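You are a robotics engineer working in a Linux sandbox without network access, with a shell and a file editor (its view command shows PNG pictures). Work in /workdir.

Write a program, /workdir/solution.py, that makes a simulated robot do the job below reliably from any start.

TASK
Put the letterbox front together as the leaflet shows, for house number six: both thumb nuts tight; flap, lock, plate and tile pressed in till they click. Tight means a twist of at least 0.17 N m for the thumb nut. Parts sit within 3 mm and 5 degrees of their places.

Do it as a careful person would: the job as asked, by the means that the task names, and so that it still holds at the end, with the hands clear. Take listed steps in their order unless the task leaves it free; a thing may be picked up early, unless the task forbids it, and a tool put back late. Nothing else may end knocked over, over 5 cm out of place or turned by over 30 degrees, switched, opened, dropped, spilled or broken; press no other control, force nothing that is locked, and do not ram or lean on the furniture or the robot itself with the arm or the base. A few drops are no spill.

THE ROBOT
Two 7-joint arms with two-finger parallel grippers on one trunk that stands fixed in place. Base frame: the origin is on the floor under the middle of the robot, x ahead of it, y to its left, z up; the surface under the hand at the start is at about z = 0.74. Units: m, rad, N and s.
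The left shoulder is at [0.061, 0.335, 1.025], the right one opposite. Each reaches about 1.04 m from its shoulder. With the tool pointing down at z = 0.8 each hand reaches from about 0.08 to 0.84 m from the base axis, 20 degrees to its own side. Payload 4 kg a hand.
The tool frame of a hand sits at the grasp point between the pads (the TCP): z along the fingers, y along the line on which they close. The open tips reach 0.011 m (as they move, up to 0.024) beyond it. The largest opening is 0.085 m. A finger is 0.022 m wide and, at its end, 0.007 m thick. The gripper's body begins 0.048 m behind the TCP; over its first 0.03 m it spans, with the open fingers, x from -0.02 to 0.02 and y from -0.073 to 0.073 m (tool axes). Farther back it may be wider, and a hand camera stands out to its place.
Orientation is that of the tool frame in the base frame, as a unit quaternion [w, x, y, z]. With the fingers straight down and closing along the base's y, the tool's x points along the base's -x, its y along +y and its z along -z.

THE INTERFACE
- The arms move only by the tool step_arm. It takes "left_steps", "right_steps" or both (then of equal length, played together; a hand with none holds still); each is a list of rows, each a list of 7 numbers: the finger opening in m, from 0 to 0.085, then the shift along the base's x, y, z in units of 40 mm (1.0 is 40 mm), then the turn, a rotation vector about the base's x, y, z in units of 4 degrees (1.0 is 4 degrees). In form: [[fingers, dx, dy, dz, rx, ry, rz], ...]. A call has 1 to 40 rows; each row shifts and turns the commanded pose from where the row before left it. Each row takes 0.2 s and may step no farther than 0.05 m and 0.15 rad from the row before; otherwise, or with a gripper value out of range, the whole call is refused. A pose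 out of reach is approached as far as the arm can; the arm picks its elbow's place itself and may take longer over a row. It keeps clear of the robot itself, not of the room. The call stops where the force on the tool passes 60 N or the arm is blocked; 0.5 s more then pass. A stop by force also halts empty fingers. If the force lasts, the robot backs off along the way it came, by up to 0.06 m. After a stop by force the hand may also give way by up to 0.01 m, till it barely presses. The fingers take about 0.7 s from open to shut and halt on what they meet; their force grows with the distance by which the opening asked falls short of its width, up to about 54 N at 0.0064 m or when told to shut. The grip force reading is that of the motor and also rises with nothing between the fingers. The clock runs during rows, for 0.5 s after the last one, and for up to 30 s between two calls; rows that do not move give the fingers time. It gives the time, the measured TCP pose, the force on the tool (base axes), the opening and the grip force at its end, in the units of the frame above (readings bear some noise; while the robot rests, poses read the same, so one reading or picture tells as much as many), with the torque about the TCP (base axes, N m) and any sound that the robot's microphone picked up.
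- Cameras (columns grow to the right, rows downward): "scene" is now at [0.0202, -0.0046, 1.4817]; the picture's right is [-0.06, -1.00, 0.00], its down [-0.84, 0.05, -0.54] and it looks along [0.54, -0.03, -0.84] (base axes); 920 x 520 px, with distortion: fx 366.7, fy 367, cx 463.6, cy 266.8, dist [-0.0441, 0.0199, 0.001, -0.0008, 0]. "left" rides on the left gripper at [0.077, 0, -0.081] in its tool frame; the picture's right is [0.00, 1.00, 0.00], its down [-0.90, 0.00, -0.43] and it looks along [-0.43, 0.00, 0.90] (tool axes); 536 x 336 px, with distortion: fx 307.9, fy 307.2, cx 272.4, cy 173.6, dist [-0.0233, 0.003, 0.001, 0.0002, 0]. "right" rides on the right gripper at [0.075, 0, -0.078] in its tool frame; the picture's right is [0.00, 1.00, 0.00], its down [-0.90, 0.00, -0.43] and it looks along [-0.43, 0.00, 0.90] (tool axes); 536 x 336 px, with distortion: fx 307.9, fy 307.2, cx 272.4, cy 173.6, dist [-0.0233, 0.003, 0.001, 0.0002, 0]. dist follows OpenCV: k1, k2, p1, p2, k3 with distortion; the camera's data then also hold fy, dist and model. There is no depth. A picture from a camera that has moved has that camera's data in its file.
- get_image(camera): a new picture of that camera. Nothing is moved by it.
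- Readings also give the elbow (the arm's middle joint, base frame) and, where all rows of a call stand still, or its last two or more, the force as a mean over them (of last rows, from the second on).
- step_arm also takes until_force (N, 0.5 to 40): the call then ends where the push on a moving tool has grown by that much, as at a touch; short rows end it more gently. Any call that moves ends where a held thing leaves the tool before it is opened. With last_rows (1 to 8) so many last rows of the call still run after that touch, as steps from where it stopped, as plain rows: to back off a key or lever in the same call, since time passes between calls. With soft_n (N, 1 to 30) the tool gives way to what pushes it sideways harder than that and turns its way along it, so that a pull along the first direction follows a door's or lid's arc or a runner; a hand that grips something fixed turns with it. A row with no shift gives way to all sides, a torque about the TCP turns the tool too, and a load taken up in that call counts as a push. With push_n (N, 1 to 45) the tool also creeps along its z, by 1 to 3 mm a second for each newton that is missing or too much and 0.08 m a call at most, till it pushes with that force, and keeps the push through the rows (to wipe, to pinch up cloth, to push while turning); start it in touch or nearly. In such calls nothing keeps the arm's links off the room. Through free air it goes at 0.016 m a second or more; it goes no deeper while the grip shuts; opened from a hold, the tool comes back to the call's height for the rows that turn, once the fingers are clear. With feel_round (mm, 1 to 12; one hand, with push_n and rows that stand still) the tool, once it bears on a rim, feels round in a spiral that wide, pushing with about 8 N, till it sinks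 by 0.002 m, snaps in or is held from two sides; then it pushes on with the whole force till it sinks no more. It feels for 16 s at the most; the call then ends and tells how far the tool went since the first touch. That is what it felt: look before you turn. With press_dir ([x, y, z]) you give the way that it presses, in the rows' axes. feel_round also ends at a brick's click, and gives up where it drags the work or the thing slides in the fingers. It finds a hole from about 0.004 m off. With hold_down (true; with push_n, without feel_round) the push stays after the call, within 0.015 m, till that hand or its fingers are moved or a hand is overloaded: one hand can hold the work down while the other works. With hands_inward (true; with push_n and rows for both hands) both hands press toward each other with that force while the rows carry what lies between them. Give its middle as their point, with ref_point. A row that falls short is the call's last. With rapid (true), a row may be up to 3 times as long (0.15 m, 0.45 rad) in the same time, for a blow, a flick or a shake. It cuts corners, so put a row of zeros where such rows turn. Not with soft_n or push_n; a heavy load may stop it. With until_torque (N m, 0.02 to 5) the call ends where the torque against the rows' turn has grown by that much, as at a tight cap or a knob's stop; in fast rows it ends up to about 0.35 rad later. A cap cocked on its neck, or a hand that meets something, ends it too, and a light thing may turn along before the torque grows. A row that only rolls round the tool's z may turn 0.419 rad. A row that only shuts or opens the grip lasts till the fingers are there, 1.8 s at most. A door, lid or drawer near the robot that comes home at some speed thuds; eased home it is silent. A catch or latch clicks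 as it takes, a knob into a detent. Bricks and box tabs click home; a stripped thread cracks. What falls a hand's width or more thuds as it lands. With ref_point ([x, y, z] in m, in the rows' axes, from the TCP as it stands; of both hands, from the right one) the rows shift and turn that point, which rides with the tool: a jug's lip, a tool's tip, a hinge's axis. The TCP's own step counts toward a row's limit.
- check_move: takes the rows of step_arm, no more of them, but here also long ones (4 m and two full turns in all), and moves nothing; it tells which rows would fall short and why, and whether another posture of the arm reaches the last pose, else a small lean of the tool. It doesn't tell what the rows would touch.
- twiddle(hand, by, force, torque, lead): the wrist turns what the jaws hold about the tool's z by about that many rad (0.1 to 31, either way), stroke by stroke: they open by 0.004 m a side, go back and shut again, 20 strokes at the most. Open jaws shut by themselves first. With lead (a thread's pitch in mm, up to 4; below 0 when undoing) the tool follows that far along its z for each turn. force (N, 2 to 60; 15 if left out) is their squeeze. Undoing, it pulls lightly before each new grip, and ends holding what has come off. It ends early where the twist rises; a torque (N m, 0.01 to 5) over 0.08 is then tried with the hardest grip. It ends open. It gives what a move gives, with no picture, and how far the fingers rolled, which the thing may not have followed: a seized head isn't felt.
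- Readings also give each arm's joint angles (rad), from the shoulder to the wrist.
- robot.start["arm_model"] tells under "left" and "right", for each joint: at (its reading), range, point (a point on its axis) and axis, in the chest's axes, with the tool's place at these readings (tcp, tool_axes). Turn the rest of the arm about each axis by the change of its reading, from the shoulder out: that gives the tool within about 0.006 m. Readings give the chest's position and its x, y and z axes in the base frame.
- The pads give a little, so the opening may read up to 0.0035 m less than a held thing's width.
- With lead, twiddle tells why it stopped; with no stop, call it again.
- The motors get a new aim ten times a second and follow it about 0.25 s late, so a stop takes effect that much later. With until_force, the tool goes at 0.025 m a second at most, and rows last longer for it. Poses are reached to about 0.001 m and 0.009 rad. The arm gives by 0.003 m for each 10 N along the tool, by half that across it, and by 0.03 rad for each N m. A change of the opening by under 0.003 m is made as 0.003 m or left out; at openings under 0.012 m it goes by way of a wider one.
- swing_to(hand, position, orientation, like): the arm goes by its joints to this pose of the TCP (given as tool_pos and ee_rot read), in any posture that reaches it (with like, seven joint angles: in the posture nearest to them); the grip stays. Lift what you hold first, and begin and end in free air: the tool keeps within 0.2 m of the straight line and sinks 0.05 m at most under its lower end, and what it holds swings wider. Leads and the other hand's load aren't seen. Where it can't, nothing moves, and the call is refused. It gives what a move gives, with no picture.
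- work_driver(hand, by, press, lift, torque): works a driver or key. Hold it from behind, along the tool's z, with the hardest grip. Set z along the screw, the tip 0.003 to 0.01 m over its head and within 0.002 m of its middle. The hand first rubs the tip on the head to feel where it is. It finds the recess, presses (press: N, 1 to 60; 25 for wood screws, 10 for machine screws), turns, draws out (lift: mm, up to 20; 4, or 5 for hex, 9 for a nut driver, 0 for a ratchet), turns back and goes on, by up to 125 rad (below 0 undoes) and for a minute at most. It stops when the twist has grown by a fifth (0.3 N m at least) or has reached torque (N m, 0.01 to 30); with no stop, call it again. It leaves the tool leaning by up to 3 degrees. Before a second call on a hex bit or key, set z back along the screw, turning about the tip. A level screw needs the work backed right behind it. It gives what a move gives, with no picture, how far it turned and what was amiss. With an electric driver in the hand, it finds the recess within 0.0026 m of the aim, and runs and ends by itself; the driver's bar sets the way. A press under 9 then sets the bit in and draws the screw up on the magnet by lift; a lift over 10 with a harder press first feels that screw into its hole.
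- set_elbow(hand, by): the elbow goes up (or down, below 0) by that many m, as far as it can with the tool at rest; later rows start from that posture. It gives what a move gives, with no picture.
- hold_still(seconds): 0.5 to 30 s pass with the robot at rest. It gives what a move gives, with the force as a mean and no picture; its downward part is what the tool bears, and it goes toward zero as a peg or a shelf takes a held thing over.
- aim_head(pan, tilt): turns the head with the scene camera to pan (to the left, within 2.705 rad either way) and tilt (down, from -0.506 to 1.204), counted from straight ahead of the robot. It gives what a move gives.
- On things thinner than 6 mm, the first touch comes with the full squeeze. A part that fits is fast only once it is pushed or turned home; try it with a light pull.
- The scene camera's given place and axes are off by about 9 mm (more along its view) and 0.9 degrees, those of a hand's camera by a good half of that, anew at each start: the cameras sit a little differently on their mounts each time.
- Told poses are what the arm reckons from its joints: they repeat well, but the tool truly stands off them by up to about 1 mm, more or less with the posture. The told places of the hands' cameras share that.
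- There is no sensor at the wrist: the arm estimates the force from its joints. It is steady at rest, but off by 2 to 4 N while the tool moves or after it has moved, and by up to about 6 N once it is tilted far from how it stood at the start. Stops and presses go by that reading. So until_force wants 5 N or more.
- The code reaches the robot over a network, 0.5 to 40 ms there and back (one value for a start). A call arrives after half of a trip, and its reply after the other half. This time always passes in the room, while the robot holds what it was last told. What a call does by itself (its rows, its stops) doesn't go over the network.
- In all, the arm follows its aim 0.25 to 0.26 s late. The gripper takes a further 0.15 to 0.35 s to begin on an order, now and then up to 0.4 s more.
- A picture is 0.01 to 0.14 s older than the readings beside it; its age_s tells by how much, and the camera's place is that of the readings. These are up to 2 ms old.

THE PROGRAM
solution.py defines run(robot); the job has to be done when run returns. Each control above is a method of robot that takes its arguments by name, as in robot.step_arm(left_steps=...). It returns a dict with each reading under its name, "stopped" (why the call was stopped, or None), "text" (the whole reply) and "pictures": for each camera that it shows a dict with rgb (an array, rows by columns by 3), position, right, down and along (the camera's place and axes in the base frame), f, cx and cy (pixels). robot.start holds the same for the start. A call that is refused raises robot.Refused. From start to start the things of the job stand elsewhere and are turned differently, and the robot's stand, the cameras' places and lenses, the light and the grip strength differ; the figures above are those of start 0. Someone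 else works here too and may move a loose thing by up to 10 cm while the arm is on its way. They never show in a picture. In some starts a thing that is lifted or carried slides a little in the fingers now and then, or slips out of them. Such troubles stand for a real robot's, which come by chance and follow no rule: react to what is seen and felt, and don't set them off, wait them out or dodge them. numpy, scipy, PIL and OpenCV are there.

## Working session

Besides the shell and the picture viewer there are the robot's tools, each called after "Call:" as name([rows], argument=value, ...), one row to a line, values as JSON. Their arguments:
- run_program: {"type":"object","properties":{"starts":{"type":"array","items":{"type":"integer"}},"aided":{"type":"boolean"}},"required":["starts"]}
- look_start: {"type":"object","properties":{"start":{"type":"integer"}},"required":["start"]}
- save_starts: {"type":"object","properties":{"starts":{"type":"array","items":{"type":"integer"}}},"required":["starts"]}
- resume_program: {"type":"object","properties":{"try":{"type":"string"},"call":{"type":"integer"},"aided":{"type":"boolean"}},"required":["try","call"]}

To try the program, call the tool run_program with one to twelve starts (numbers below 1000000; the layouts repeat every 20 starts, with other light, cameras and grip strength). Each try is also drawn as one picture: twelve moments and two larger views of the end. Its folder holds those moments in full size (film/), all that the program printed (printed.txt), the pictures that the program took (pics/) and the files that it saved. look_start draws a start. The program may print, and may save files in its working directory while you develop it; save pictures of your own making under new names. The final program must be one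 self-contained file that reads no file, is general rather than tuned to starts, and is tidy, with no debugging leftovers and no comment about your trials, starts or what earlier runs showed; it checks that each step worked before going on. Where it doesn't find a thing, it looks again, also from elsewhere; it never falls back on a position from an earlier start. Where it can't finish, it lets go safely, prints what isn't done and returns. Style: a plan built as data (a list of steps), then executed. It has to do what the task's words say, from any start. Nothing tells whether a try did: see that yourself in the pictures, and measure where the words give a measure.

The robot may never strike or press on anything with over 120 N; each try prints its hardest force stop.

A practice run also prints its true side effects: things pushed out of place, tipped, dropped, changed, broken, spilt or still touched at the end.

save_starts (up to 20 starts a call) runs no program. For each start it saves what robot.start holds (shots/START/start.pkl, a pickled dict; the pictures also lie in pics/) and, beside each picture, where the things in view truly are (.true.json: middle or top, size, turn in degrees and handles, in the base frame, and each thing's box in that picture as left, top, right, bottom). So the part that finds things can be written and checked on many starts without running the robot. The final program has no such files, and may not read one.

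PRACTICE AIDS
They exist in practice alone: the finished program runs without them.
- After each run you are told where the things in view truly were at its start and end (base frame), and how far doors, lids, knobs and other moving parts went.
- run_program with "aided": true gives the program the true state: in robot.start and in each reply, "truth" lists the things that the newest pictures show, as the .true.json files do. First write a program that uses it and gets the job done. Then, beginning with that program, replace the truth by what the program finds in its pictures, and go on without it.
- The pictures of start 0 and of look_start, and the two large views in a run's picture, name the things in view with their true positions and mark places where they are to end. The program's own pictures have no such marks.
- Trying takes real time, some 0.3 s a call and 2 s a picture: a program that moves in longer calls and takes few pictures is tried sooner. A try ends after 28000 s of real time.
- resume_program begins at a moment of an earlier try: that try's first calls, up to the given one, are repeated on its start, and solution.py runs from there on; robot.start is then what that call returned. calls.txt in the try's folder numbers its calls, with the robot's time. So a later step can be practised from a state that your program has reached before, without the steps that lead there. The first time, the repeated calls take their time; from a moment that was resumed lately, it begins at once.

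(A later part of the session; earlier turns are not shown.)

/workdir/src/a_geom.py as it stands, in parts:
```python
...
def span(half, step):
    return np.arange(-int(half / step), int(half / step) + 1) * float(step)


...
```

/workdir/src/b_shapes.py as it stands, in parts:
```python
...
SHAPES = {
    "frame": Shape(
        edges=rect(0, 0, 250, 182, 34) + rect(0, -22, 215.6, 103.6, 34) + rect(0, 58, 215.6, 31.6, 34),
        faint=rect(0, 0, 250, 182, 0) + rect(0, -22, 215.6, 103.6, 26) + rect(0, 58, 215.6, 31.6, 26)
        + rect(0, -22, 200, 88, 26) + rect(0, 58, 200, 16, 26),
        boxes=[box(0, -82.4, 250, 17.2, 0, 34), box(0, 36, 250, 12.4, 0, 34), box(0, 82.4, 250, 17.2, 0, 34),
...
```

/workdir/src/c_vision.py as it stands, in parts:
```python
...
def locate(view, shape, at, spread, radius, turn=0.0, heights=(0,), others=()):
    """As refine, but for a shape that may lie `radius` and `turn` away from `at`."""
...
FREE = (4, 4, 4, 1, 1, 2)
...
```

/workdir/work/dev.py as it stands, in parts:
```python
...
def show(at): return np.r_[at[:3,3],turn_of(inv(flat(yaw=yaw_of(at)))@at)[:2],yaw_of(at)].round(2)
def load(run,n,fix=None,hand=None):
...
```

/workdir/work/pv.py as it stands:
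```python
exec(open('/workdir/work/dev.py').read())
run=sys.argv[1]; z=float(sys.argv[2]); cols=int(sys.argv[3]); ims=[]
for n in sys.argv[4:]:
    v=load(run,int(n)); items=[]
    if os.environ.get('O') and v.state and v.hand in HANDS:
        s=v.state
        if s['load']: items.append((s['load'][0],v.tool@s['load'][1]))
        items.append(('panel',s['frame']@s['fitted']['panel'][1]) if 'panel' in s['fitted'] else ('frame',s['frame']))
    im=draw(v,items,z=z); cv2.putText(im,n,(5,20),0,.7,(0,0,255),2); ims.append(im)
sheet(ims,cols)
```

```bash
cd /workdir; ls runs/018_start43; cat runs/018_start43/printed.txt; cut -c1-260 runs/018_start43/log.txt; tail -5 runs/018_start43/calls.txt
```

```text
calls.txt
film
film.png
log.txt
p006.pkl
p008.pkl
p010.pkl
p012.pkl
p014.pkl
p018.pkl
pics
printed.txt
solution.py
  [1] 0.9 step_ l  [449.3 96.1 1100.2 -0.0 -0.1 0.1] F [-1.1, -1.3, 1.0] w 85.1 j [0.3 0.4 -0.4 1.3 0.1 1.5 2.5] 
  [2] 2.0 step_ r  [457.1 -292.5 1100.3 0.0 -0.1 -0.0] F [-1.1, -0.3, -2.1] w 85.1 j [-0.8 0.6 -1.5 1.4 0.6 1.7 2.4] 
  [3] 12.7 swing l  [299.3 479.9 1079.9 0.1 -0.1 -89.8] F [-2.5, -3.3, 1.7] w 85.1 j [-0.8 -0.1 -0.2 1.8 -0.0 1.4 -1.0] 
  [4] 23.2 swing r  [300.0 -479.7 1080.4 0.2 0.1 90.0] F [-1.0, -0.8, -2.6] w 85.1 j [-1.0 -0.1 -0.4 1.8 -0.0 1.4 -1.0] 
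# STEP flap
  [5] 24.3 aim_h r {'pan': 0.0, 'tilt': 0.95} [300.0 -479.7 1080.4 0.2 0.1 90.0] F [-1.2, -0.6, -2.5] w 85.1 j [-1.0 -0.1 -0.4 1.8 -0.0 1.4 -1.0] 
  [6] picture scene
# spot hatch [562.0 348.0 740.0 0.0 0.0 60.0] 0.96
# spot panel [361.0 243.0 740.0 0.0 0.0 90.0] 0.96
# spot flap [337.0 -48.0 740.0 0.0 0.0 100.0] 0.98
# spot plate [541.0 -174.0 740.0 0.0 0.0 55.0] 0.83
# spot tile [337.0 -231.0 740.0 0.0 0.0 105.0] 1.00
# spot nut [433.0 -174.0 740.0 0.0 0.0 -0.0] 0.96
# spot nut [454.0 -246.0 740.0 0.0 0.0 -0.0] 0.95
# spot lock [604.0 -168.0 740.0 0.0 0.0 45.0] 0.82
  [7] 38.4 step_ r  [537.6 13.0 938.4 0.1 -0.1 128.6] F [-2.4, -0.9, -0.6] w 85.1 j [0.3 0.8 -0.7 1.1 0.5 1.4 -1.8] 
  [8] picture right
# calib [538.0 29.9 731.7 0.2 0.1 179.2] 1.00
  [9] 43.2 step_ r  [554.5 10.1 845.5 -0.1 -0.1 128.6] F [-1.6, -1.0, 0.2] w 85.1 j [0.3 1.0 -0.7 1.2 0.6 1.2 -1.9] 
  [10] picture right
# calib [538.0 30.7 732.0 0.2 -0.0 179.2] 0.99
  [11] 49.4 step_ r  [522.2 51.1 845.8 -0.3 0.0 -51.4] F [-1.1, -1.7, -2.0] w 85.1 j [0.2 1.2 -1.2 1.1 1.1 1.4 1.0] 
  [12] picture right
# calib [540.5 29.6 732.0 -0.3 0.1 179.2] 1.00
  [13] 51.9 step_ r  [525.0 49.3 940.2 0.0 0.0 -51.4] F [-0.9, -0.4, -2.0] w 85.1 j [0.3 1.1 -1.3 1.0 1.0 1.6 1.0] 
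  [14] picture right
# calib [540.5 30.7 731.7 -0.2 0.0 179.2] 1.00
# fix [-0.2 1.6 -7.7] [-0.3 -0.2 -0.1] [539.2 30.2 740.0 0.0 0.0 179.3] 0.28
  [15] 59.5 step_ r  [300.4 -478.8 1080.5 0.1 -0.2 89.8] F [-0.5, 0.6, -0.9] w 85.1 j [-1.4 -0.1 -0.8 1.8 -0.0 1.4 -0.9] 
  [16] 61.9 swing r  [300.1 -479.4 1080.1 -0.0 0.0 89.9] F [-1.4, 0.4, -1.7] w 85.1 j [-0.8 -0.1 -0.2 1.8 -0.0 1.4 -1.0] 
  [17] 66.0 step_ l  [552.0 51.1 940.2 0.0 0.3 -122.2] F [-0.9, -2.4, 1.3] w 85.1 j [0.2 0.8 -0.6 1.2 0.4 1.3 -1.8] 
  [18] picture left
14 51.9 s get_image
15 59.5 s step_arm
16 61.9 s swing_to
17 66.0 s step_arm
18 66.0 s get_image
```

```bash
cd /workdir; sed -n '/STEP lock/,/STEP plate/p' runs/018_start48/log.txt | cut -c1-230
```

```text
# STEP lock
# chose right 1.32 [(-93, 521, 53)]
  [176] 640.6 step_ r  [555.3 -267.4 865.4 -0.4 -0.1 95.1] F [0.4, 0.7, 1.0] w 85.3 j [0.4 0.7 0.5 1.6 -0.4 1.0 -1.3] 
  [177] picture right
# sight lock [553.0 -245.4 740.0 -0.0 0.0 -160.9] [45.5 44.1 81.2 37.3] [45.5 44.1 81.2 37.3] 24
# direct 11.41
# chose right 11.41 [(8, 672, 96), (8, 671, 93), (-68, 495, 41), (-68, 493, 35)]
  [179] 645.9 step_ r  [570.1 -238.5 796.6 0.4 -29.9 -160.7] F [0.8, 0.7, 1.3] w 36.0 j [0.2 1.2 0.0 0.8 0.0 1.7 0.1] 
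  [180] picture right
# sight lock [551.9 -245.1 740.1 0.0 0.0 -160.0] [85.4] [85.4] 8
  [181] 647.0 step_ r  [568.4 -239.0 792.2 0.0 -29.6 -160.2] F [1.1, 1.0, 1.3] w 36.0 j [0.2 1.2 0.0 0.9 0.0 1.6 0.1] 
  [182] 649.3 step_ r {'until_force': 6} [568.3 -239.3 769.6 -0.2 -30.2 -159.7] F [0.4, 0.4, 0.6] w 36.0 j [0.2 1.2 0.0 0.9 0.0 1.6 0.1] 
  [183] 650.2 step_ r  [569.4 -238.5 769.7 -0.2 -30.2 -160.2] F [0.6, -0.3, 1.3] w 36.4 j [0.2 1.2 0.0 0.8 0.0 1.6 0.1] 
  [184] 651.2 step_ r  [568.5 -239.4 769.8 -0.2 -30.2 -160.2] F [1.0, 0.5, 0.9] w 36.0 j [0.2 1.2 0.0 0.9 0.0 1.6 0.1] 
  [185] 652.1 step_ r  [568.4 -239.3 770.0 -0.0 -29.7 -159.7] F [0.3, 0.1, 0.1] w 36.4 j [0.2 1.2 0.0 0.9 0.0 1.6 0.1] 
  [186] 653.2 step_ r  [568.3 -238.8 769.9 0.2 -29.8 -159.8] F [0.8, -0.2, 0.6] w 22.7 j [0.2 1.2 0.0 0.9 0.0 1.6 0.1] 
  [187] picture right
# gripped lock [553.2 -244.0 740.0 -0.0 -0.0 -159.7] 0.41 offset [-2.0 -0.1 -0.7 -0.3 -0.1 -0.0]
  [188] 654.4 step_ r  [569.0 -239.0 799.5 0.2 -29.8 -159.8] F [0.1, 1.4, -0.3] w 22.7 j [0.2 1.1 0.0 0.9 0.0 1.7 0.1] 
  [189] 659.0 step_ r  [473.6 -1.1 859.0 -0.1 47.2 150.8] F [2.1, 0.2, 1.2] w 22.7 j [1.7 1.0 0.9 1.7 0.2 0.7 -1.7] 
  [190] picture right
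# held lock [6.1 -0.0 -1.5 0.0 0.1 0.0] 0.95
# SLID [-4.6 -0.0 4.3]
# base panel [491.5 -17.8 775.0 0.0 0.0 -179.1] 0.75
  [191] 660.7 step_ r  [474.7 -1.6 832.6 0.3 46.9 150.7] F [1.5, 0.9, 0.2] w 22.7 j [1.6 1.0 0.9 1.7 0.2 0.6 -1.7] 
  [192] picture right
# held lock [0.1 -0.0 -0.1 0.0 0.1 0.0] 0.92
# base panel [491.7 -17.5 775.0 0.0 0.0 -179.2] 0.76
  [193] 661.8 step_ r  [474.7 -1.8 831.1 0.3 46.9 150.7] F [1.3, 0.8, 0.8] w 22.7 j [1.6 1.0 0.9 1.7 0.2 0.6 -1.7] 
  [194] 662.7 step_ r  [474.7 -1.8 830.8 0.1 47.3 150.7] F [1.0, 0.9, 0.8] w 22.7 j [1.6 1.0 0.9 1.7 0.2 0.6 -1.7] 
  [195] 663.7 step_ r  [475.1 -1.8 829.6 -0.3 47.0 150.3] F [0.3, 0.1, 0.6] w 22.7 j [1.6 1.0 0.9 1.7 0.1 0.6 -1.7] 
  [196] 665.7 step_ r {'until_force': 6} [475.2 -3.0 813.9 -0.3 47.0 150.3] F [1.0, 0.2, 1.1] w 22.7 j [1.6 1.1 0.9 1.7 0.1 0.6 -1.7] ["stopped in row 7 (right hand): the force on the tool changed by as much as was asked; the comm
# landed 6.64 [-0.4 1.1 6.6 -0.3 -0.0 -30.2]
  [197] 666.8 step_ r  [474.9 -1.8 815.2 -0.3 47.0 150.3] F [0.5, 0.3, 1.7] w 30.2 j [1.6 1.1 0.9 1.7 0.1 0.6 -1.7] 
  [198] 668.1 step_ r  [474.7 -2.4 859.2 -0.3 47.0 150.3] F [1.0, 1.5, 0.9] w 30.2 j [1.6 1.0 0.9 1.7 0.2 0.7 -1.7] 
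# chose right 1.44 [(-63, 569, 57)]
  [200] 671.6 step_ r  [519.2 -26.8 855.4 0.1 -0.2 151.2] F [0.7, 0.0, 1.1] w 85.3 j [0.8 0.8 0.3 1.4 -0.2 1.0 -0.9] 
  [201] picture right
# base panel [490.1 -17.3 775.1 0.0 -0.0 -179.0] 0.76
# keyway -32.00 0.56
# chose right 9.48 [(-68, 546, 51), (-36, 546, 51)]
  [203] 674.5 step_ r  [487.0 -9.1 843.2 -0.0 0.0 148.9] F [0.7, 0.2, 0.9] w 34.6 j [0.8 0.7 0.3 1.5 -0.3 1.0 -1.0] 
  [204] 677.1 step_ r {'until_force': 6} [487.3 -9.1 818.9 -0.0 0.0 148.9] F [0.1, 0.3, 2.3] w 34.6 j [0.8 0.8 0.3 1.5 -0.3 0.9 -1.0] 
  [205] 678.0 step_ r  [487.4 -9.1 819.3 -0.0 0.0 148.9] F [0.0, 0.4, 2.5] w 34.6 j [0.8 0.8 0.3 1.5 -0.3 0.9 -1.0] 
  [206] 678.9 step_ r  [486.1 -8.9 818.2 -0.0 0.0 148.9] F [0.9, 0.6, 1.9] w 34.6 j [0.8 0.8 0.3 1.5 -0.3 0.9 -1.0] 
  [207] 679.9 step_ r  [487.3 -9.9 819.4 -0.0 0.0 148.9] F [0.6, 0.9, 1.4] w 34.6 j [0.8 0.8 0.3 1.5 -0.3 0.9 -1.0] 
  [208] 681.2 step_ r  [487.4 -10.1 818.4 -0.0 0.0 148.9] F [1.3, 0.3, 0.8] w 22.7 j [0.8 0.8 0.3 1.5 -0.3 0.9 -1.0] 
  [209] 682.9 step_ r  [486.8 -9.9 819.2 0.3 0.1 -178.8] F [1.6, -1.5, 1.9] w 22.7 j [0.7 0.8 0.2 1.5 -0.1 0.9 -0.5] 
  [210] 684.1 step_ r  [486.4 -9.6 818.4 0.0 0.1 -178.8] F [0.7, 0.9, 1.2] w 34.9 j [0.7 0.8 0.2 1.5 -0.1 0.9 -0.5] 
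  [211] 685.4 step_ r  [486.6 -9.4 858.7 0.0 0.1 -178.8] F [0.6, -0.5, 1.7] w 34.9 j [0.7 0.7 0.2 1.5 -0.1 1.0 -0.5] 
# chose right 1.46 [(-34, 581, 59)]
  [213] 687.6 step_ r  [522.2 -8.8 854.7 0.0 0.1 -178.8] F [-0.9, 0.1, 0.9] w 85.3 j [0.7 0.8 0.2 1.3 -0.1 1.0 -0.5] 
  [214] picture right
# base panel [489.9 -17.6 775.0 0.0 0.0 -179.0] 0.83
# keyway 19.00 0.26
# chose right 9.69 [(-47, 546, 51), (-66, 546, 51)]
  [216] 690.5 step_ r  [486.8 -10.1 843.2 -0.0 0.0 169.8] F [0.2, 0.2, 0.4] w 33.8 j [0.8 0.7 0.2 1.5 -0.2 0.9 -0.7] 
  [217] 693.0 step_ r {'until_force': 6} [486.5 -9.6 818.4 0.0 -0.1 169.8] F [0.8, 0.4, 2.0] w 33.8 j [0.8 0.8 0.2 1.5 -0.2 0.9 -0.7] 
  [218] 694.4 step_ r  [486.3 -9.5 819.9 0.0 -0.1 169.8] F [0.5, -0.1, 4.1] w 22.7 j [0.8 0.8 0.2 1.5 -0.2 0.9 -0.7] 
  [219] 695.7 step_ r  [486.6 -9.6 819.3 -0.3 -0.2 151.3] F [0.7, 3.3, 3.0] w 22.7 j [0.8 0.8 0.3 1.5 -0.3 0.9 -0.9] 
  [220] 696.8 step_ r  [486.8 -9.9 818.1 0.0 0.0 151.2] F [0.7, 0.7, -0.2] w 34.9 j [0.8 0.8 0.3 1.5 -0.2 0.9 -0.9] 
  [221] 698.1 step_ r  [486.9 -9.4 857.7 0.0 0.0 151.3] F [0.6, -0.6, 0.2] w 34.9 j [0.8 0.7 0.3 1.5 -0.2 1.0 -1.0] 
# chose right 1.43 [(-63, 568, 57)]
  [223] 700.4 step_ r  [517.6 -27.2 855.1 0.1 0.1 150.8] F [0.1, 1.2, 1.4] w 85.3 j [0.7 0.8 0.3 1.4 -0.2 1.0 -0.9] 
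  [224] picture right
# base panel [490.1 -17.0 775.1 0.0 -0.0 -179.0] 0.74
# keyway -17.00 0.55
# chose right 9.69 [(-53, 546, 51), (-36, 546, 51)]
  [226] 703.1 step_ r  [486.3 -8.9 843.0 0.0 0.0 164.0] F [1.2, -0.6, 1.1] w 33.8 j [0.8 0.7 0.2 1.5 -0.2 0.9 -0.8] 
  [227] 705.7 step_ r {'until_force': 6} [487.4 -9.2 819.1 0.1 0.0 164.0] F [1.0, -0.5, 1.5] w 33.8 j [0.8 0.8 0.2 1.5 -0.2 0.9 -0.8] 
  [228] 706.6 step_ r  [487.6 -9.2 818.5 0.0 0.0 164.0] F [0.9, -1.0, 1.3] w 33.8 j [0.8 0.8 0.2 1.5 -0.2 0.9 -0.8] 
  [229] 707.5 step_ r  [486.5 -8.9 818.3 0.0 0.0 164.0] F [1.2, -0.7, 1.5] w 33.8 j [0.8 0.8 0.2 1.5 -0.2 0.9 -0.8] 
  [230] 708.5 step_ r  [486.8 -8.9 819.0 0.0 0.0 164.0] F [1.8, 0.4, 2.0] w 33.8 j [0.8 0.8 0.2 1.5 -0.2 0.9 -0.8] 
  [231] 709.8 step_ r  [487.5 -8.9 819.0 -0.2 -0.1 164.0] F [0.3, 0.4, 0.5] w 23.8 j [0.8 0.8 0.2 1.5 -0.2 0.9 -0.8] 
  [232] 711.1 step_ r  [486.7 -9.2 819.2 0.0 0.1 -179.1] F [1.1, -1.0, 4.0] w 23.0 j [0.7 0.8 0.1 1.5 -0.1 0.9 -0.5] 
  [233] 712.3 step_ r  [486.3 -8.9 818.7 0.0 0.1 -179.1] F [1.8, -0.6, 1.2] w 33.8 j [0.7 0.8 0.1 1.5 -0.1 0.9 -0.5] 
  [234] 713.6 step_ r  [486.9 -8.8 859.2 0.0 0.1 -179.1] F [0.7, 0.7, -0.2] w 33.8 j [0.7 0.7 0.1 1.5 -0.1 1.0 -0.5] 
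# chose right 1.46 [(-34, 582, 59)]
  [236] 716.0 step_ r  [522.0 -8.4 854.1 0.0 0.1 -179.1] F [-0.1, 0.0, 0.7] w 85.3 j [0.7 0.8 0.1 1.3 -0.1 1.0 -0.5] 
  [237] picture right
# base panel [489.8 -17.8 775.0 0.0 0.0 -179.0] 0.83
# keyway 30.00 0.17
# chose right 9.42 [(-36, 545, 51), (-66, 545, 51)]
  [239] 718.7 step_ r  [485.7 -10.0 843.9 0.0 0.1 -179.1] F [1.3, 0.5, 0.2] w 34.6 j [0.7 0.7 0.2 1.5 -0.1 0.9 -0.5] 
  [240] 721.3 step_ r {'until_force': 6} [486.9 -9.9 817.9 -0.0 -0.3 -178.7] F [1.4, 0.4, 1.6] w 34.6 j [0.7 0.8 0.2 1.5 -0.1 0.9 -0.5] 
  [241] 722.6 step_ r  [486.9 -9.8 818.0 -0.0 -0.3 -178.7] F [1.3, 0.6, 1.4] w 23.0 j [0.7 0.8 0.2 1.5 -0.1 0.9 -0.5] 
  [242] 724.3 step_ r  [486.8 -9.4 818.8 0.1 0.2 151.0] F [0.9, -0.5, 1.7] w 23.0 j [0.8 0.8 0.3 1.5 -0.3 0.9 -0.9] 
  [243] 725.5 step_ r  [486.8 -9.4 818.8 0.1 0.1 151.0] F [0.3, -0.4, 0.8] w 34.9 j [0.8 0.8 0.3 1.5 -0.3 0.9 -0.9] 
  [244] 726.8 step_ r  [486.4 -9.4 859.0 0.1 0.1 151.0] F [2.2, 0.0, -0.2] w 34.9 j [0.8 0.7 0.3 1.5 -0.2 1.0 -1.0] 
# chose right 10.00 [(-66, 546, 51)]
  [246] 728.8 step_ r  [486.5 -10.3 844.8 0.1 0.1 151.0] F [1.4, -0.5, 2.4] w 0.0 j [0.8 0.7 0.3 1.5 -0.2 1.0 -1.0] 
  [247] 729.7 step_ r  [486.6 -9.3 842.2 -0.3 -0.2 150.9] F [1.6, -0.1, 1.2] w 0.0 j [0.8 0.7 0.3 1.5 -0.2 0.9 -1.0] 
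  [248] 730.7 step_ r  [486.7 -10.3 841.4 0.2 0.1 151.0] F [0.7, 0.7, 1.2] w 0.0 j [0.8 0.7 0.3 1.5 -0.2 1.0 -1.0] 
  [249] 731.6 step_ r  [486.7 -10.4 841.3 0.2 0.1 151.0] F [0.6, 0.7, 1.1] w 0.0 j [0.8 0.7 0.3 1.5 -0.2 1.0 -1.0] 
  [250] 733.4 step_ r {'until_force': 6} [487.6 -9.4 831.1 0.2 0.1 151.0] F [0.6, 0.3, 0.5] w 0.0 j [0.8 0.8 0.3 1.5 -0.2 0.9 -1.0] ["stopped in row 6 (right hand): the force on the tool changed by as much as was asked; the comman
  [251] 734.4 step_ r  [486.8 -9.6 829.4 -0.3 -0.2 151.0] F [0.2, 0.8, 3.8] w 0.0 j [0.8 0.8 0.3 1.5 -0.3 0.9 -0.9] 
  [252] 735.3 step_ r  [487.2 -8.7 826.2 0.2 0.1 151.0] F [-1.9, -1.7, 6.9] w 0.0 j [0.8 0.8 0.3 1.5 -0.2 0.9 -1.0] 
  [253] 736.2 step_ r  [487.0 -8.9 825.4 0.1 0.0 151.0] F [-3.9, -1.1, 12.6] w 0.0 j [0.8 0.8 0.3 1.5 -0.3 0.9 -1.0] 
  [254] 737.1 step_ r  [487.7 -8.4 824.8 0.1 0.0 151.0] F [-4.1, -0.3, 15.5] w 0.0 j [0.8 0.8 0.3 1.5 -0.3 0.9 -1.0] 
  [255] 738.1 step_ r  [487.4 -8.7 823.8 -0.0 0.0 151.0] F [-4.2, -0.8, 18.5] w 0.0 j [0.8 0.8 0.3 1.5 -0.3 0.9 -0.9] 
  [256] 739.0 step_ r  [487.1 -9.7 819.8 0.2 -0.1 151.0] F [-4.2, -1.6, 18.6] w 0.0 j [0.8 0.8 0.3 1.5 -0.3 0.9 -0.9] ['heard: snap']
# pushed 0.50 [-4.2 -1.6 18.6] -11.30 1
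  [257] 739.9 step_ r  [487.1 -9.7 819.8 0.2 -0.1 151.0] F [-2.1, 0.6, 9.6] w 0.0 j [0.8 0.8 0.3 1.5 -0.3 0.9 -0.9] 
  [258] 741.3 step_ r  [487.7 -10.4 855.6 0.3 0.2 151.0] F [0.8, 0.4, -0.1] w 0.0 j [0.8 0.7 0.3 1.5 -0.2 1.0 -1.0] 
# chose right 1.44 [(-63, 574, 60)]
  [260] 742.9 step_ r  [518.3 -27.2 872.8 0.2 0.3 151.0] F [0.9, -0.1, 1.5] w 85.3 j [0.8 0.7 0.3 1.4 -0.2 1.1 -0.9] 
  [261] picture right
# base panel [490.0 -16.7 775.0 0.0 -0.0 -178.9] 0.73
# confirm lock [-0.0 0.6 0.0 -0.0 0.0 0.0] 0.79 None
# STEP plate
```

```bash
cd /workdir; cat > work/t18.py <<'E'
exec(open('/workdir/work/dev.py').read())
import time,resource
v=load('018_start43',18); at=v.state['frame']
t=time.time()
at,s=locate(v,SHAPES['frame'],at,FREE,45,6,span(20,4)); print(show(at),s,time.time()-t,resource.getrusage(0).ru_maxrss/1e3)
E
python3 work/t18.py; ls -la --time-style=full-iso runs/018_start43 runs/018_start42 | head -50; python3 work/pv.py 018_start48 1.5 2 201 214 224 237
```

```text
[540.25  33.73 739.71   0.24  -0.06 179.44] 1.0 4.012618064880371 644.016
runs/018_start42:
total 35120
drwxr-xr-x  4 agent agent    4096 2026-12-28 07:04:10.583388647 +0000 .
drwxr-xr-x 42 agent agent    4096 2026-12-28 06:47:51.287347342 +0000 ..
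-rw-r--r--  1 agent agent    6599 1970-01-01 00:00:00.000000000 +0000 calls.txt
drwxr-xr-x  2 agent agent    4096 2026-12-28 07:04:10.427388640 +0000 film
-rw-r--r--  1 agent agent 1372211 1970-01-01 00:00:00.000000000 +0000 film.png
-rw-r--r--  1 agent agent   38893 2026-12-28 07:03:55.711388020 +0000 log.txt
-rw-r--r--  1 agent agent 1440851 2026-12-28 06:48:00.487347730 +0000 p006.pkl
-rw-r--r--  1 agent agent  547564 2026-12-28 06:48:48.297315524 +0000 p008.pkl
-rw-r--r--  1 agent agent  547564 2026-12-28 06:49:01.518809561 +0000 p010.pkl
-rw-r--r--  1 agent agent  547564 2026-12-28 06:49:05.858096134 +0000 p012.pkl
-rw-r--r--  1 agent agent  547556 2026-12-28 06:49:11.898736065 +0000 p014.pkl
-rw-r--r--  1 agent agent  546934 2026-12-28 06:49:23.623737321 +0000 p018.pkl
-rw-r--r--  1 agent agent  546934 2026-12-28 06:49:31.236052626 +0000 p020.pkl
-rw-r--r--  1 agent agent  546934 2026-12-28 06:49:35.642778838 +0000 p022.pkl
-rw-r--r--  1 agent agent  546934 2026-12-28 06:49:39.766867178 +0000 p024.pkl
-rw-r--r--  1 agent agent  547119 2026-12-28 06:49:42.377079675 +0000 p027.pkl
-rw-r--r--  1 agent agent  546988 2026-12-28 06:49:44.873452370 +0000 p030.pkl
-rw-r--r--  1 agent agent  546988 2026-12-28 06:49:47.390267040 +0000 p033.pkl
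-rw-r--r--  1 agent agent  546988 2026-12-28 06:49:51.968921865 +0000 p039.pkl
-rw-r--r--  1 agent agent  547118 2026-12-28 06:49:55.662721867 +0000 p042.pkl
-rw-r--r--  1 agent agent  547118 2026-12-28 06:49:57.934403382 +0000 p044.pkl
-rw-r--r--  1 agent agent  547304 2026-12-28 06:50:14.080003710 +0000 p061.pkl
-rw-r--r--  1 agent agent  547937 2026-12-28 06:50:16.529876353 +0000 p064.pkl
-rw-r--r--  1 agent agent  547937 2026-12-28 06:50:20.274215591 +0000 p067.pkl
-rw-r--r--  1 agent agent  547937 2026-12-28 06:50:26.426658771 +0000 p074.pkl
-rw-r--r--  1 agent agent  547303 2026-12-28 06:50:31.484156969 +0000 p077.pkl
-rw-r--r--  1 agent agent  547303 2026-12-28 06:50:33.779986791 +0000 p079.pkl
-rw-r--r--  1 agent agent  547676 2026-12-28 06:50:50.415852930 +0000 p089.pkl
-rw-r--r--  1 agent agent  548299 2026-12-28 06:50:52.893187552 +0000 p092.pkl
-rw-r--r--  1 agent agent  548299 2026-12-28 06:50:55.234540166 +0000 p095.pkl
-rw-r--r--  1 agent agent  548299 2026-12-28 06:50:59.164211137 +0000 p099.pkl
-rw-r--r--  1 agent agent  547675 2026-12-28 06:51:04.757487228 +0000 p102.pkl
-rw-r--r--  1 agent agent  547675 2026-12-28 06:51:07.212136823 +0000 p104.pkl
-rw-r--r--  1 agent agent  547846 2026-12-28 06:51:15.933925042 +0000 p113.pkl
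-rw-r--r--  1 agent agent  548469 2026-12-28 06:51:23.125782556 +0000 p118.pkl
-rw-r--r--  1 agent agent  547591 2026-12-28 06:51:30.684006792 +0000 p123.pkl
-rw-r--r--  1 agent agent  547591 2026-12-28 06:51:35.850776227 +0000 p130.pkl
-rw-r--r--  1 agent agent  548345 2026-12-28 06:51:41.407005032 +0000 p133.pkl
-rw-r--r--  1 agent agent  548345 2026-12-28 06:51:43.791906887 +0000 p135.pkl
-rw-r--r--  1 agent agent  548186 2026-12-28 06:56:18.762112261 +0000 p146.pkl
-rw-r--r--  1 agent agent  548682 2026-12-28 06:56:26.187369059 +0000 p151.pkl
-rw-r--r--  1 agent agent  547928 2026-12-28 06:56:33.532829306 +0000 p156.pkl
-rw-r--r--  1 agent agent  547928 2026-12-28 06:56:38.178513289 +0000 p163.pkl
-rw-r--r--  1 agent agent  548058 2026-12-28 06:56:41.936823847 +0000 p166.pkl
-rw-r--r--  1 agent agent  548058 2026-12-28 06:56:43.905676195 +0000 p168.pkl
-rw-r--r--  1 agent agent  548071 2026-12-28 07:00:38.968823275 +0000 p179.pkl
-rw-r--r--  1 agent agent  548694 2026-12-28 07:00:46.532511965 +0000 p184.pkl
-rw-r--r--  1 agent agent  548865 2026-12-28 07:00:50.349191955 +0000 p188.pkl
```

View /workdir/work/a.png

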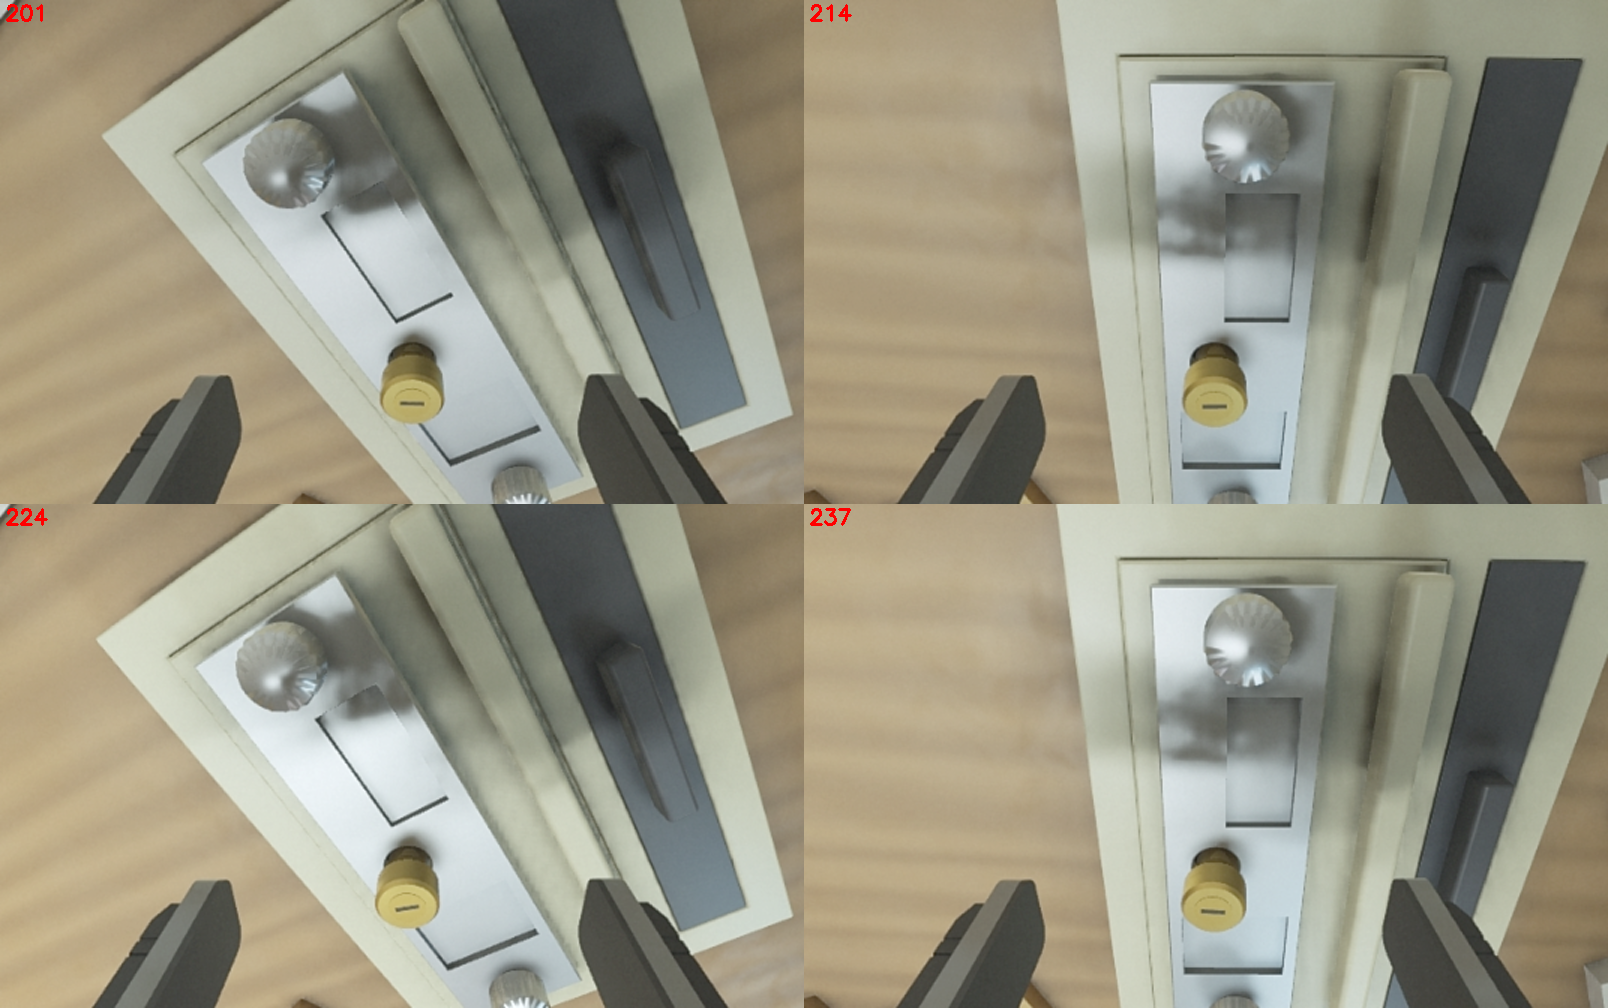

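```bash
cd /workdir; free -m; cat /sys/fs/cgroup/memory.max /sys/fs/cgroup/memory.events /sys/fs/cgroup/memory.peak 2>/dev/null; ls -la --time-style=full-iso runs/018_start43 | tail -12; sed -n '/STEP left nut/,$p' runs/018_start44/log.txt | cut -c1-250 | head -60
```

```text
               total        used        free      shared  buff/cache   available
Mem:            3984         316        3444          13         448        3668
Swap:              0           0           0
drwxr-xr-x  2 agent agent    4096 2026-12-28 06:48:56.191350079 +0000 film
-rw-r--r--  1 agent agent 1179758 1970-01-01 00:00:00.000000000 +0000 film.png
-rw-r--r--  1 agent agent    2256 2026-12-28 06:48:44.525949886 +0000 log.txt
-rw-r--r--  1 agent agent 1440850 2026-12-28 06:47:30.680030758 +0000 p006.pkl
-rw-r--r--  1 agent agent  547560 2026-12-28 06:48:03.362487414 +0000 p008.pkl
-rw-r--r--  1 agent agent  547560 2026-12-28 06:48:23.212947482 +0000 p010.pkl
-rw-r--r--  1 agent agent  547560 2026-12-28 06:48:28.811348925 +0000 p012.pkl
-rw-r--r--  1 agent agent  547560 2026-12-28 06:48:34.150067425 +0000 p014.pkl
-rw-r--r--  1 agent agent  546934 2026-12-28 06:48:44.525949886 +0000 p018.pkl
drwxr-xr-x  2 agent agent    4096 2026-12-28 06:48:44.498725357 +0000 pics
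-rw-r--r--  1 agent agent       0 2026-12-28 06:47:17.148391009 +0000 printed.txt
-rw-r--r--  1 agent agent   67741 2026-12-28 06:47:16.760167311 +0000 solution.py
# STEP left nut
  [112] 195.5 step_ l  [300.8 478.9 1079.9 -0.2 0.1 -89.8] F [1.3, -1.2, 0.7] w 85.1 j [-1.2 -0.1 -0.6 1.8 -0.0 1.4 -1.0] 
  [113] 197.4 swing l  [299.9 480.1 1080.0 -0.1 0.2 -89.8] F [2.5, -0.8, -0.3] w 85.1 j [-0.9 -0.1 -0.3 1.8 -0.0 1.4 -1.0] 
# chose right 1.99 [(-75, 536, 54)]
  [115] 201.2 step_ r  [559.7 -203.2 864.8 0.1 -0.1 120.0] F [0.5, 0.8, 0.1] w 85.1 j [-0.0 0.7 -0.5 1.5 0.4 1.0 -1.6] 
  [116] picture right
# sight nut [536.7 -165.4 740.0 -0.0 0.0 0.0] [100.0] [100.0] 24
# direct 5.10
# chose right 5.10 [(70, 511, 44), (70, 507, 40), (67, 637, 68), (67, 628, 62)]
  [118] 207.9 step_ r  [536.1 -165.3 793.9 0.1 -0.1 -90.1] F [-0.2, 1.4, -0.8] w 38.0 j [-0.2 1.0 -1.0 1.6 1.0 1.1 0.5] 
  [119] picture right
# sight nut [536.9 -165.2 740.0 -0.0 0.0 0.0] [83.3] [83.3] 8
  [120] 209.0 step_ r  [537.1 -165.3 787.8 0.1 -0.1 -90.2] F [1.0, 1.7, 0.1] w 38.0 j [-0.2 1.0 -1.0 1.6 1.0 1.1 0.5] 
  [121] 211.3 step_ r {'until_force': 6} [537.5 -165.6 765.7 0.0 0.2 -89.8] F [-0.4, 3.6, 1.3] w 38.0 j [-0.2 1.1 -1.0 1.6 1.0 1.0 0.5] 
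  [122] 212.3 step_ r  [537.7 -165.6 765.9 0.1 0.2 -89.8] F [-0.2, 3.6, 1.3] w 38.0 j [-0.2 1.1 -1.0 1.6 1.0 1.0 0.5] 
  [123] 213.2 step_ r  [536.6 -164.5 764.7 0.0 0.2 -89.8] F [0.2, 2.1, 0.6] w 38.0 j [-0.2 1.1 -1.0 1.6 1.0 1.0 0.5] 
  [124] 214.2 step_ r  [536.7 -165.4 765.7 -0.2 -0.2 -89.8] F [2.2, 4.1, 0.3] w 38.0 j [-0.2 1.1 -1.0 1.6 1.0 1.1 0.5] 
  [125] 215.7 step_ r  [536.7 -165.3 765.8 -0.2 -0.2 -89.8] F [2.4, 4.1, 0.7] w 24.7 j [-0.2 1.1 -1.0 1.6 1.0 1.1 0.5] 
  [126] picture right
# gripped nut [536.7 -165.3 740.0 -0.0 -0.0 0.0] 0.63 offset [-0.4 0.2 -0.2 0.2 -0.3 -0.1]
  [127] 216.9 step_ r  [536.8 -164.8 795.7 -0.3 -0.2 -89.8] F [1.0, 2.9, -0.8] w 24.7 j [-0.2 1.0 -1.0 1.6 1.0 1.1 0.5] 
  [128] 220.4 step_ r  [440.5 155.8 851.1 -0.1 -0.2 -60.2] F [-0.8, 1.3, -1.6] w 24.7 j [0.5 1.1 -1.1 1.1 1.0 1.4 0.7] 
  [129] picture right
# held nut [0.0 0.1 -12.7 -0.0 -0.0 0.0] 0.79
# SLID [0.1 0.1 12.7]
# base panel [441.1 69.1 775.0 -0.0 -0.0 -90.2] 0.87
  [130] 222.0 step_ r  [442.2 155.3 839.5 -0.1 -0.2 -60.3] F [1.3, 1.6, -0.6] w 24.7 j [0.5 1.2 -1.1 1.1 1.0 1.4 0.7] 
  [131] picture right
# held nut [0.1 0.0 -0.1 -0.0 -0.0 0.0] 0.68
# base panel [441.4 69.2 775.0 0.0 0.0 -90.1] 0.83
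  [132] 223.1 step_ r  [442.4 155.2 838.0 -0.6 0.1 -60.3] F [0.5, 2.7, -1.5] w 24.7 j [0.5 1.2 -1.1 1.1 1.0 1.4 0.7] 
  [133] 224.0 step_ r  [442.2 155.2 836.9 -0.1 -0.2 -59.8] F [1.3, 2.1, -2.2] w 24.7 j [0.5 1.2 -1.1 1.1 1.0 1.4 0.7] 
  [134] 226.3 step_ r {'until_force': 6} [441.0 153.7 817.7 -0.1 -0.2 -59.9] F [1.5, 1.5, 0.2] w 24.7 j [0.5 1.2 -1.1 1.1 1.0 1.4 0.7] ["stopped in row 8 (right hand): the force on the tool changed by as much as was asked; the commanded pose now lies
# landed -3.96 [1.5 -0.9 -4.0 -0.1 -0.2 120.2]
  [135] 250.6 twidd r {'by': 20.0, 'force': 20, 'torque': 0.28, 'lead': 1.0} [439.9 149.5 816.1 0.2 -0.7 -129.7] F [-0.6, 0.7, 1.1] w 0.0 j [0.7 1.0 -0.5 1.1 0.5 1.2 -0.3] ['fingers rolled: 4.363', 'strokes: 2', 'stopped: the grip shut on nothing']
# twiddled ['fingers rolled: 4.363', 'stopped: the grip shut on nothing'] 33.10
  [136] 251.9 step_ r  [439.8 149.5 816.0 0.2 -0.7 -129.7] F [-0.7, 0.2, 1.2] w 36.9 j [0.7 1.0 -0.5 1.1 0.5 1.2 -0.3] 
  [137] 253.3 step_ r  [439.8 149.5 861.2 0.2 -0.7 -129.7] F [-1.1, 2.4, -0.4] w 36.9 j [0.7 0.9 -0.5 1.1 0.5 1.2 -0.3] 
# FAILED left nut the left nut did not get tight
  [138] 258.5 step_ r  [299.6 -480.9 1078.6 0.1 -0.2 89.9] F [-1.0, 2.4, -0.1] w 36.9 j [-0.3 -0.1 0.2 1.8 0.0 1.4 -1.0] 
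  [139] 260.4 swing r  [299.5 -480.3 1079.7 0.0 -0.2 90.0] F [0.9, 2.0, -0.1] w 36.9 j [-0.7 -0.1 -0.1 1.8 -0.0 1.4 -1.0] 
  [140] 261.4 aim_h r {'pan': 0.0, 'tilt': 0.95} [299.5 -480.3 1079.8 0.0 -0.2 89.9] F [1.1, 1.8, 0.1] w 36.9 j [-0.7 -0.1 -0.1 1.8 -0.0 1.4 -1.0] 
  [141] picture scene
# spot plate [652.0 -21.0 740.0 0.0 0.0 35.0] 0.90
# spot tile [550.0 -99.0 740.0 0.0 0.0 75.0] 0.95
# spot nut [418.0 -111.0 740.0 0.0 0.0 -0.0] 0.93
# spot lock [370.0 -240.0 740.0 0.0 0.0 150.0] 0.86
# chose left 1.99 [(58, 556, 64)]
  [143] 271.5 step_ l  [514.1 94.7 929.8 0.0 0.1 -150.3] F [1.7, 0.4, 1.3] w 85.1 j [0.1 0.7 -0.7 1.4 0.5 1.2 -1.4] 
  [144] picture left
# frame [472.9 68.9 739.9 -0.0 -0.0 -90.3] 0.86
# chose left 1.20 [(51, 474, 51)]
  [146] 273.8 step_ l  [469.9 175.1 893.0 0.0 0.1 -150.3] F [1.0, -1.4, 0.5] w 85.1 j [-0.1 0.6 -0.7 1.8 0.5 1.0 -1.3] 
  [147] picture left
# base panel [438.8 67.7 775.1 -0.0 -0.0 -90.1] 0.83
# chose left 7.90 [(25, 430, 36)]
  [149] 276.6 step_ l  [439.1 153.2 843.7 -0.1 -0.3 -179.8] F [0.6, 0.5, 0.3] w 36.9 j [-0.1 0.7 -0.8 1.9 0.6 0.9 -1.0] 
  [150] 279.5 step_ l {'until_force': 6} [439.4 153.3 811.9 -0.1 0.2 179.7] F [1.6, 0.6, 1.2] w 36.9 j [-0.1 0.7 -0.8 1.9 0.7 0.8 -1.1] 
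  [151] 280.5 step_ l  [439.6 153.3 812.2 -0.1 0.2 179.8] F [1.4, 0.4, 1.0] w 36.9 j [-0.1 0.7 -0.8 1.9 0.7 0.8 -1.1] 
  [152] 281.4 step_ l  [439.1 154.1 812.9 0.3 -0.3 179.8] F [2.0, 0.2, 0.1] w 36.9 j [-0.1 0.7 -0.8 1.9 0.7 0.8 -1.1] 
```

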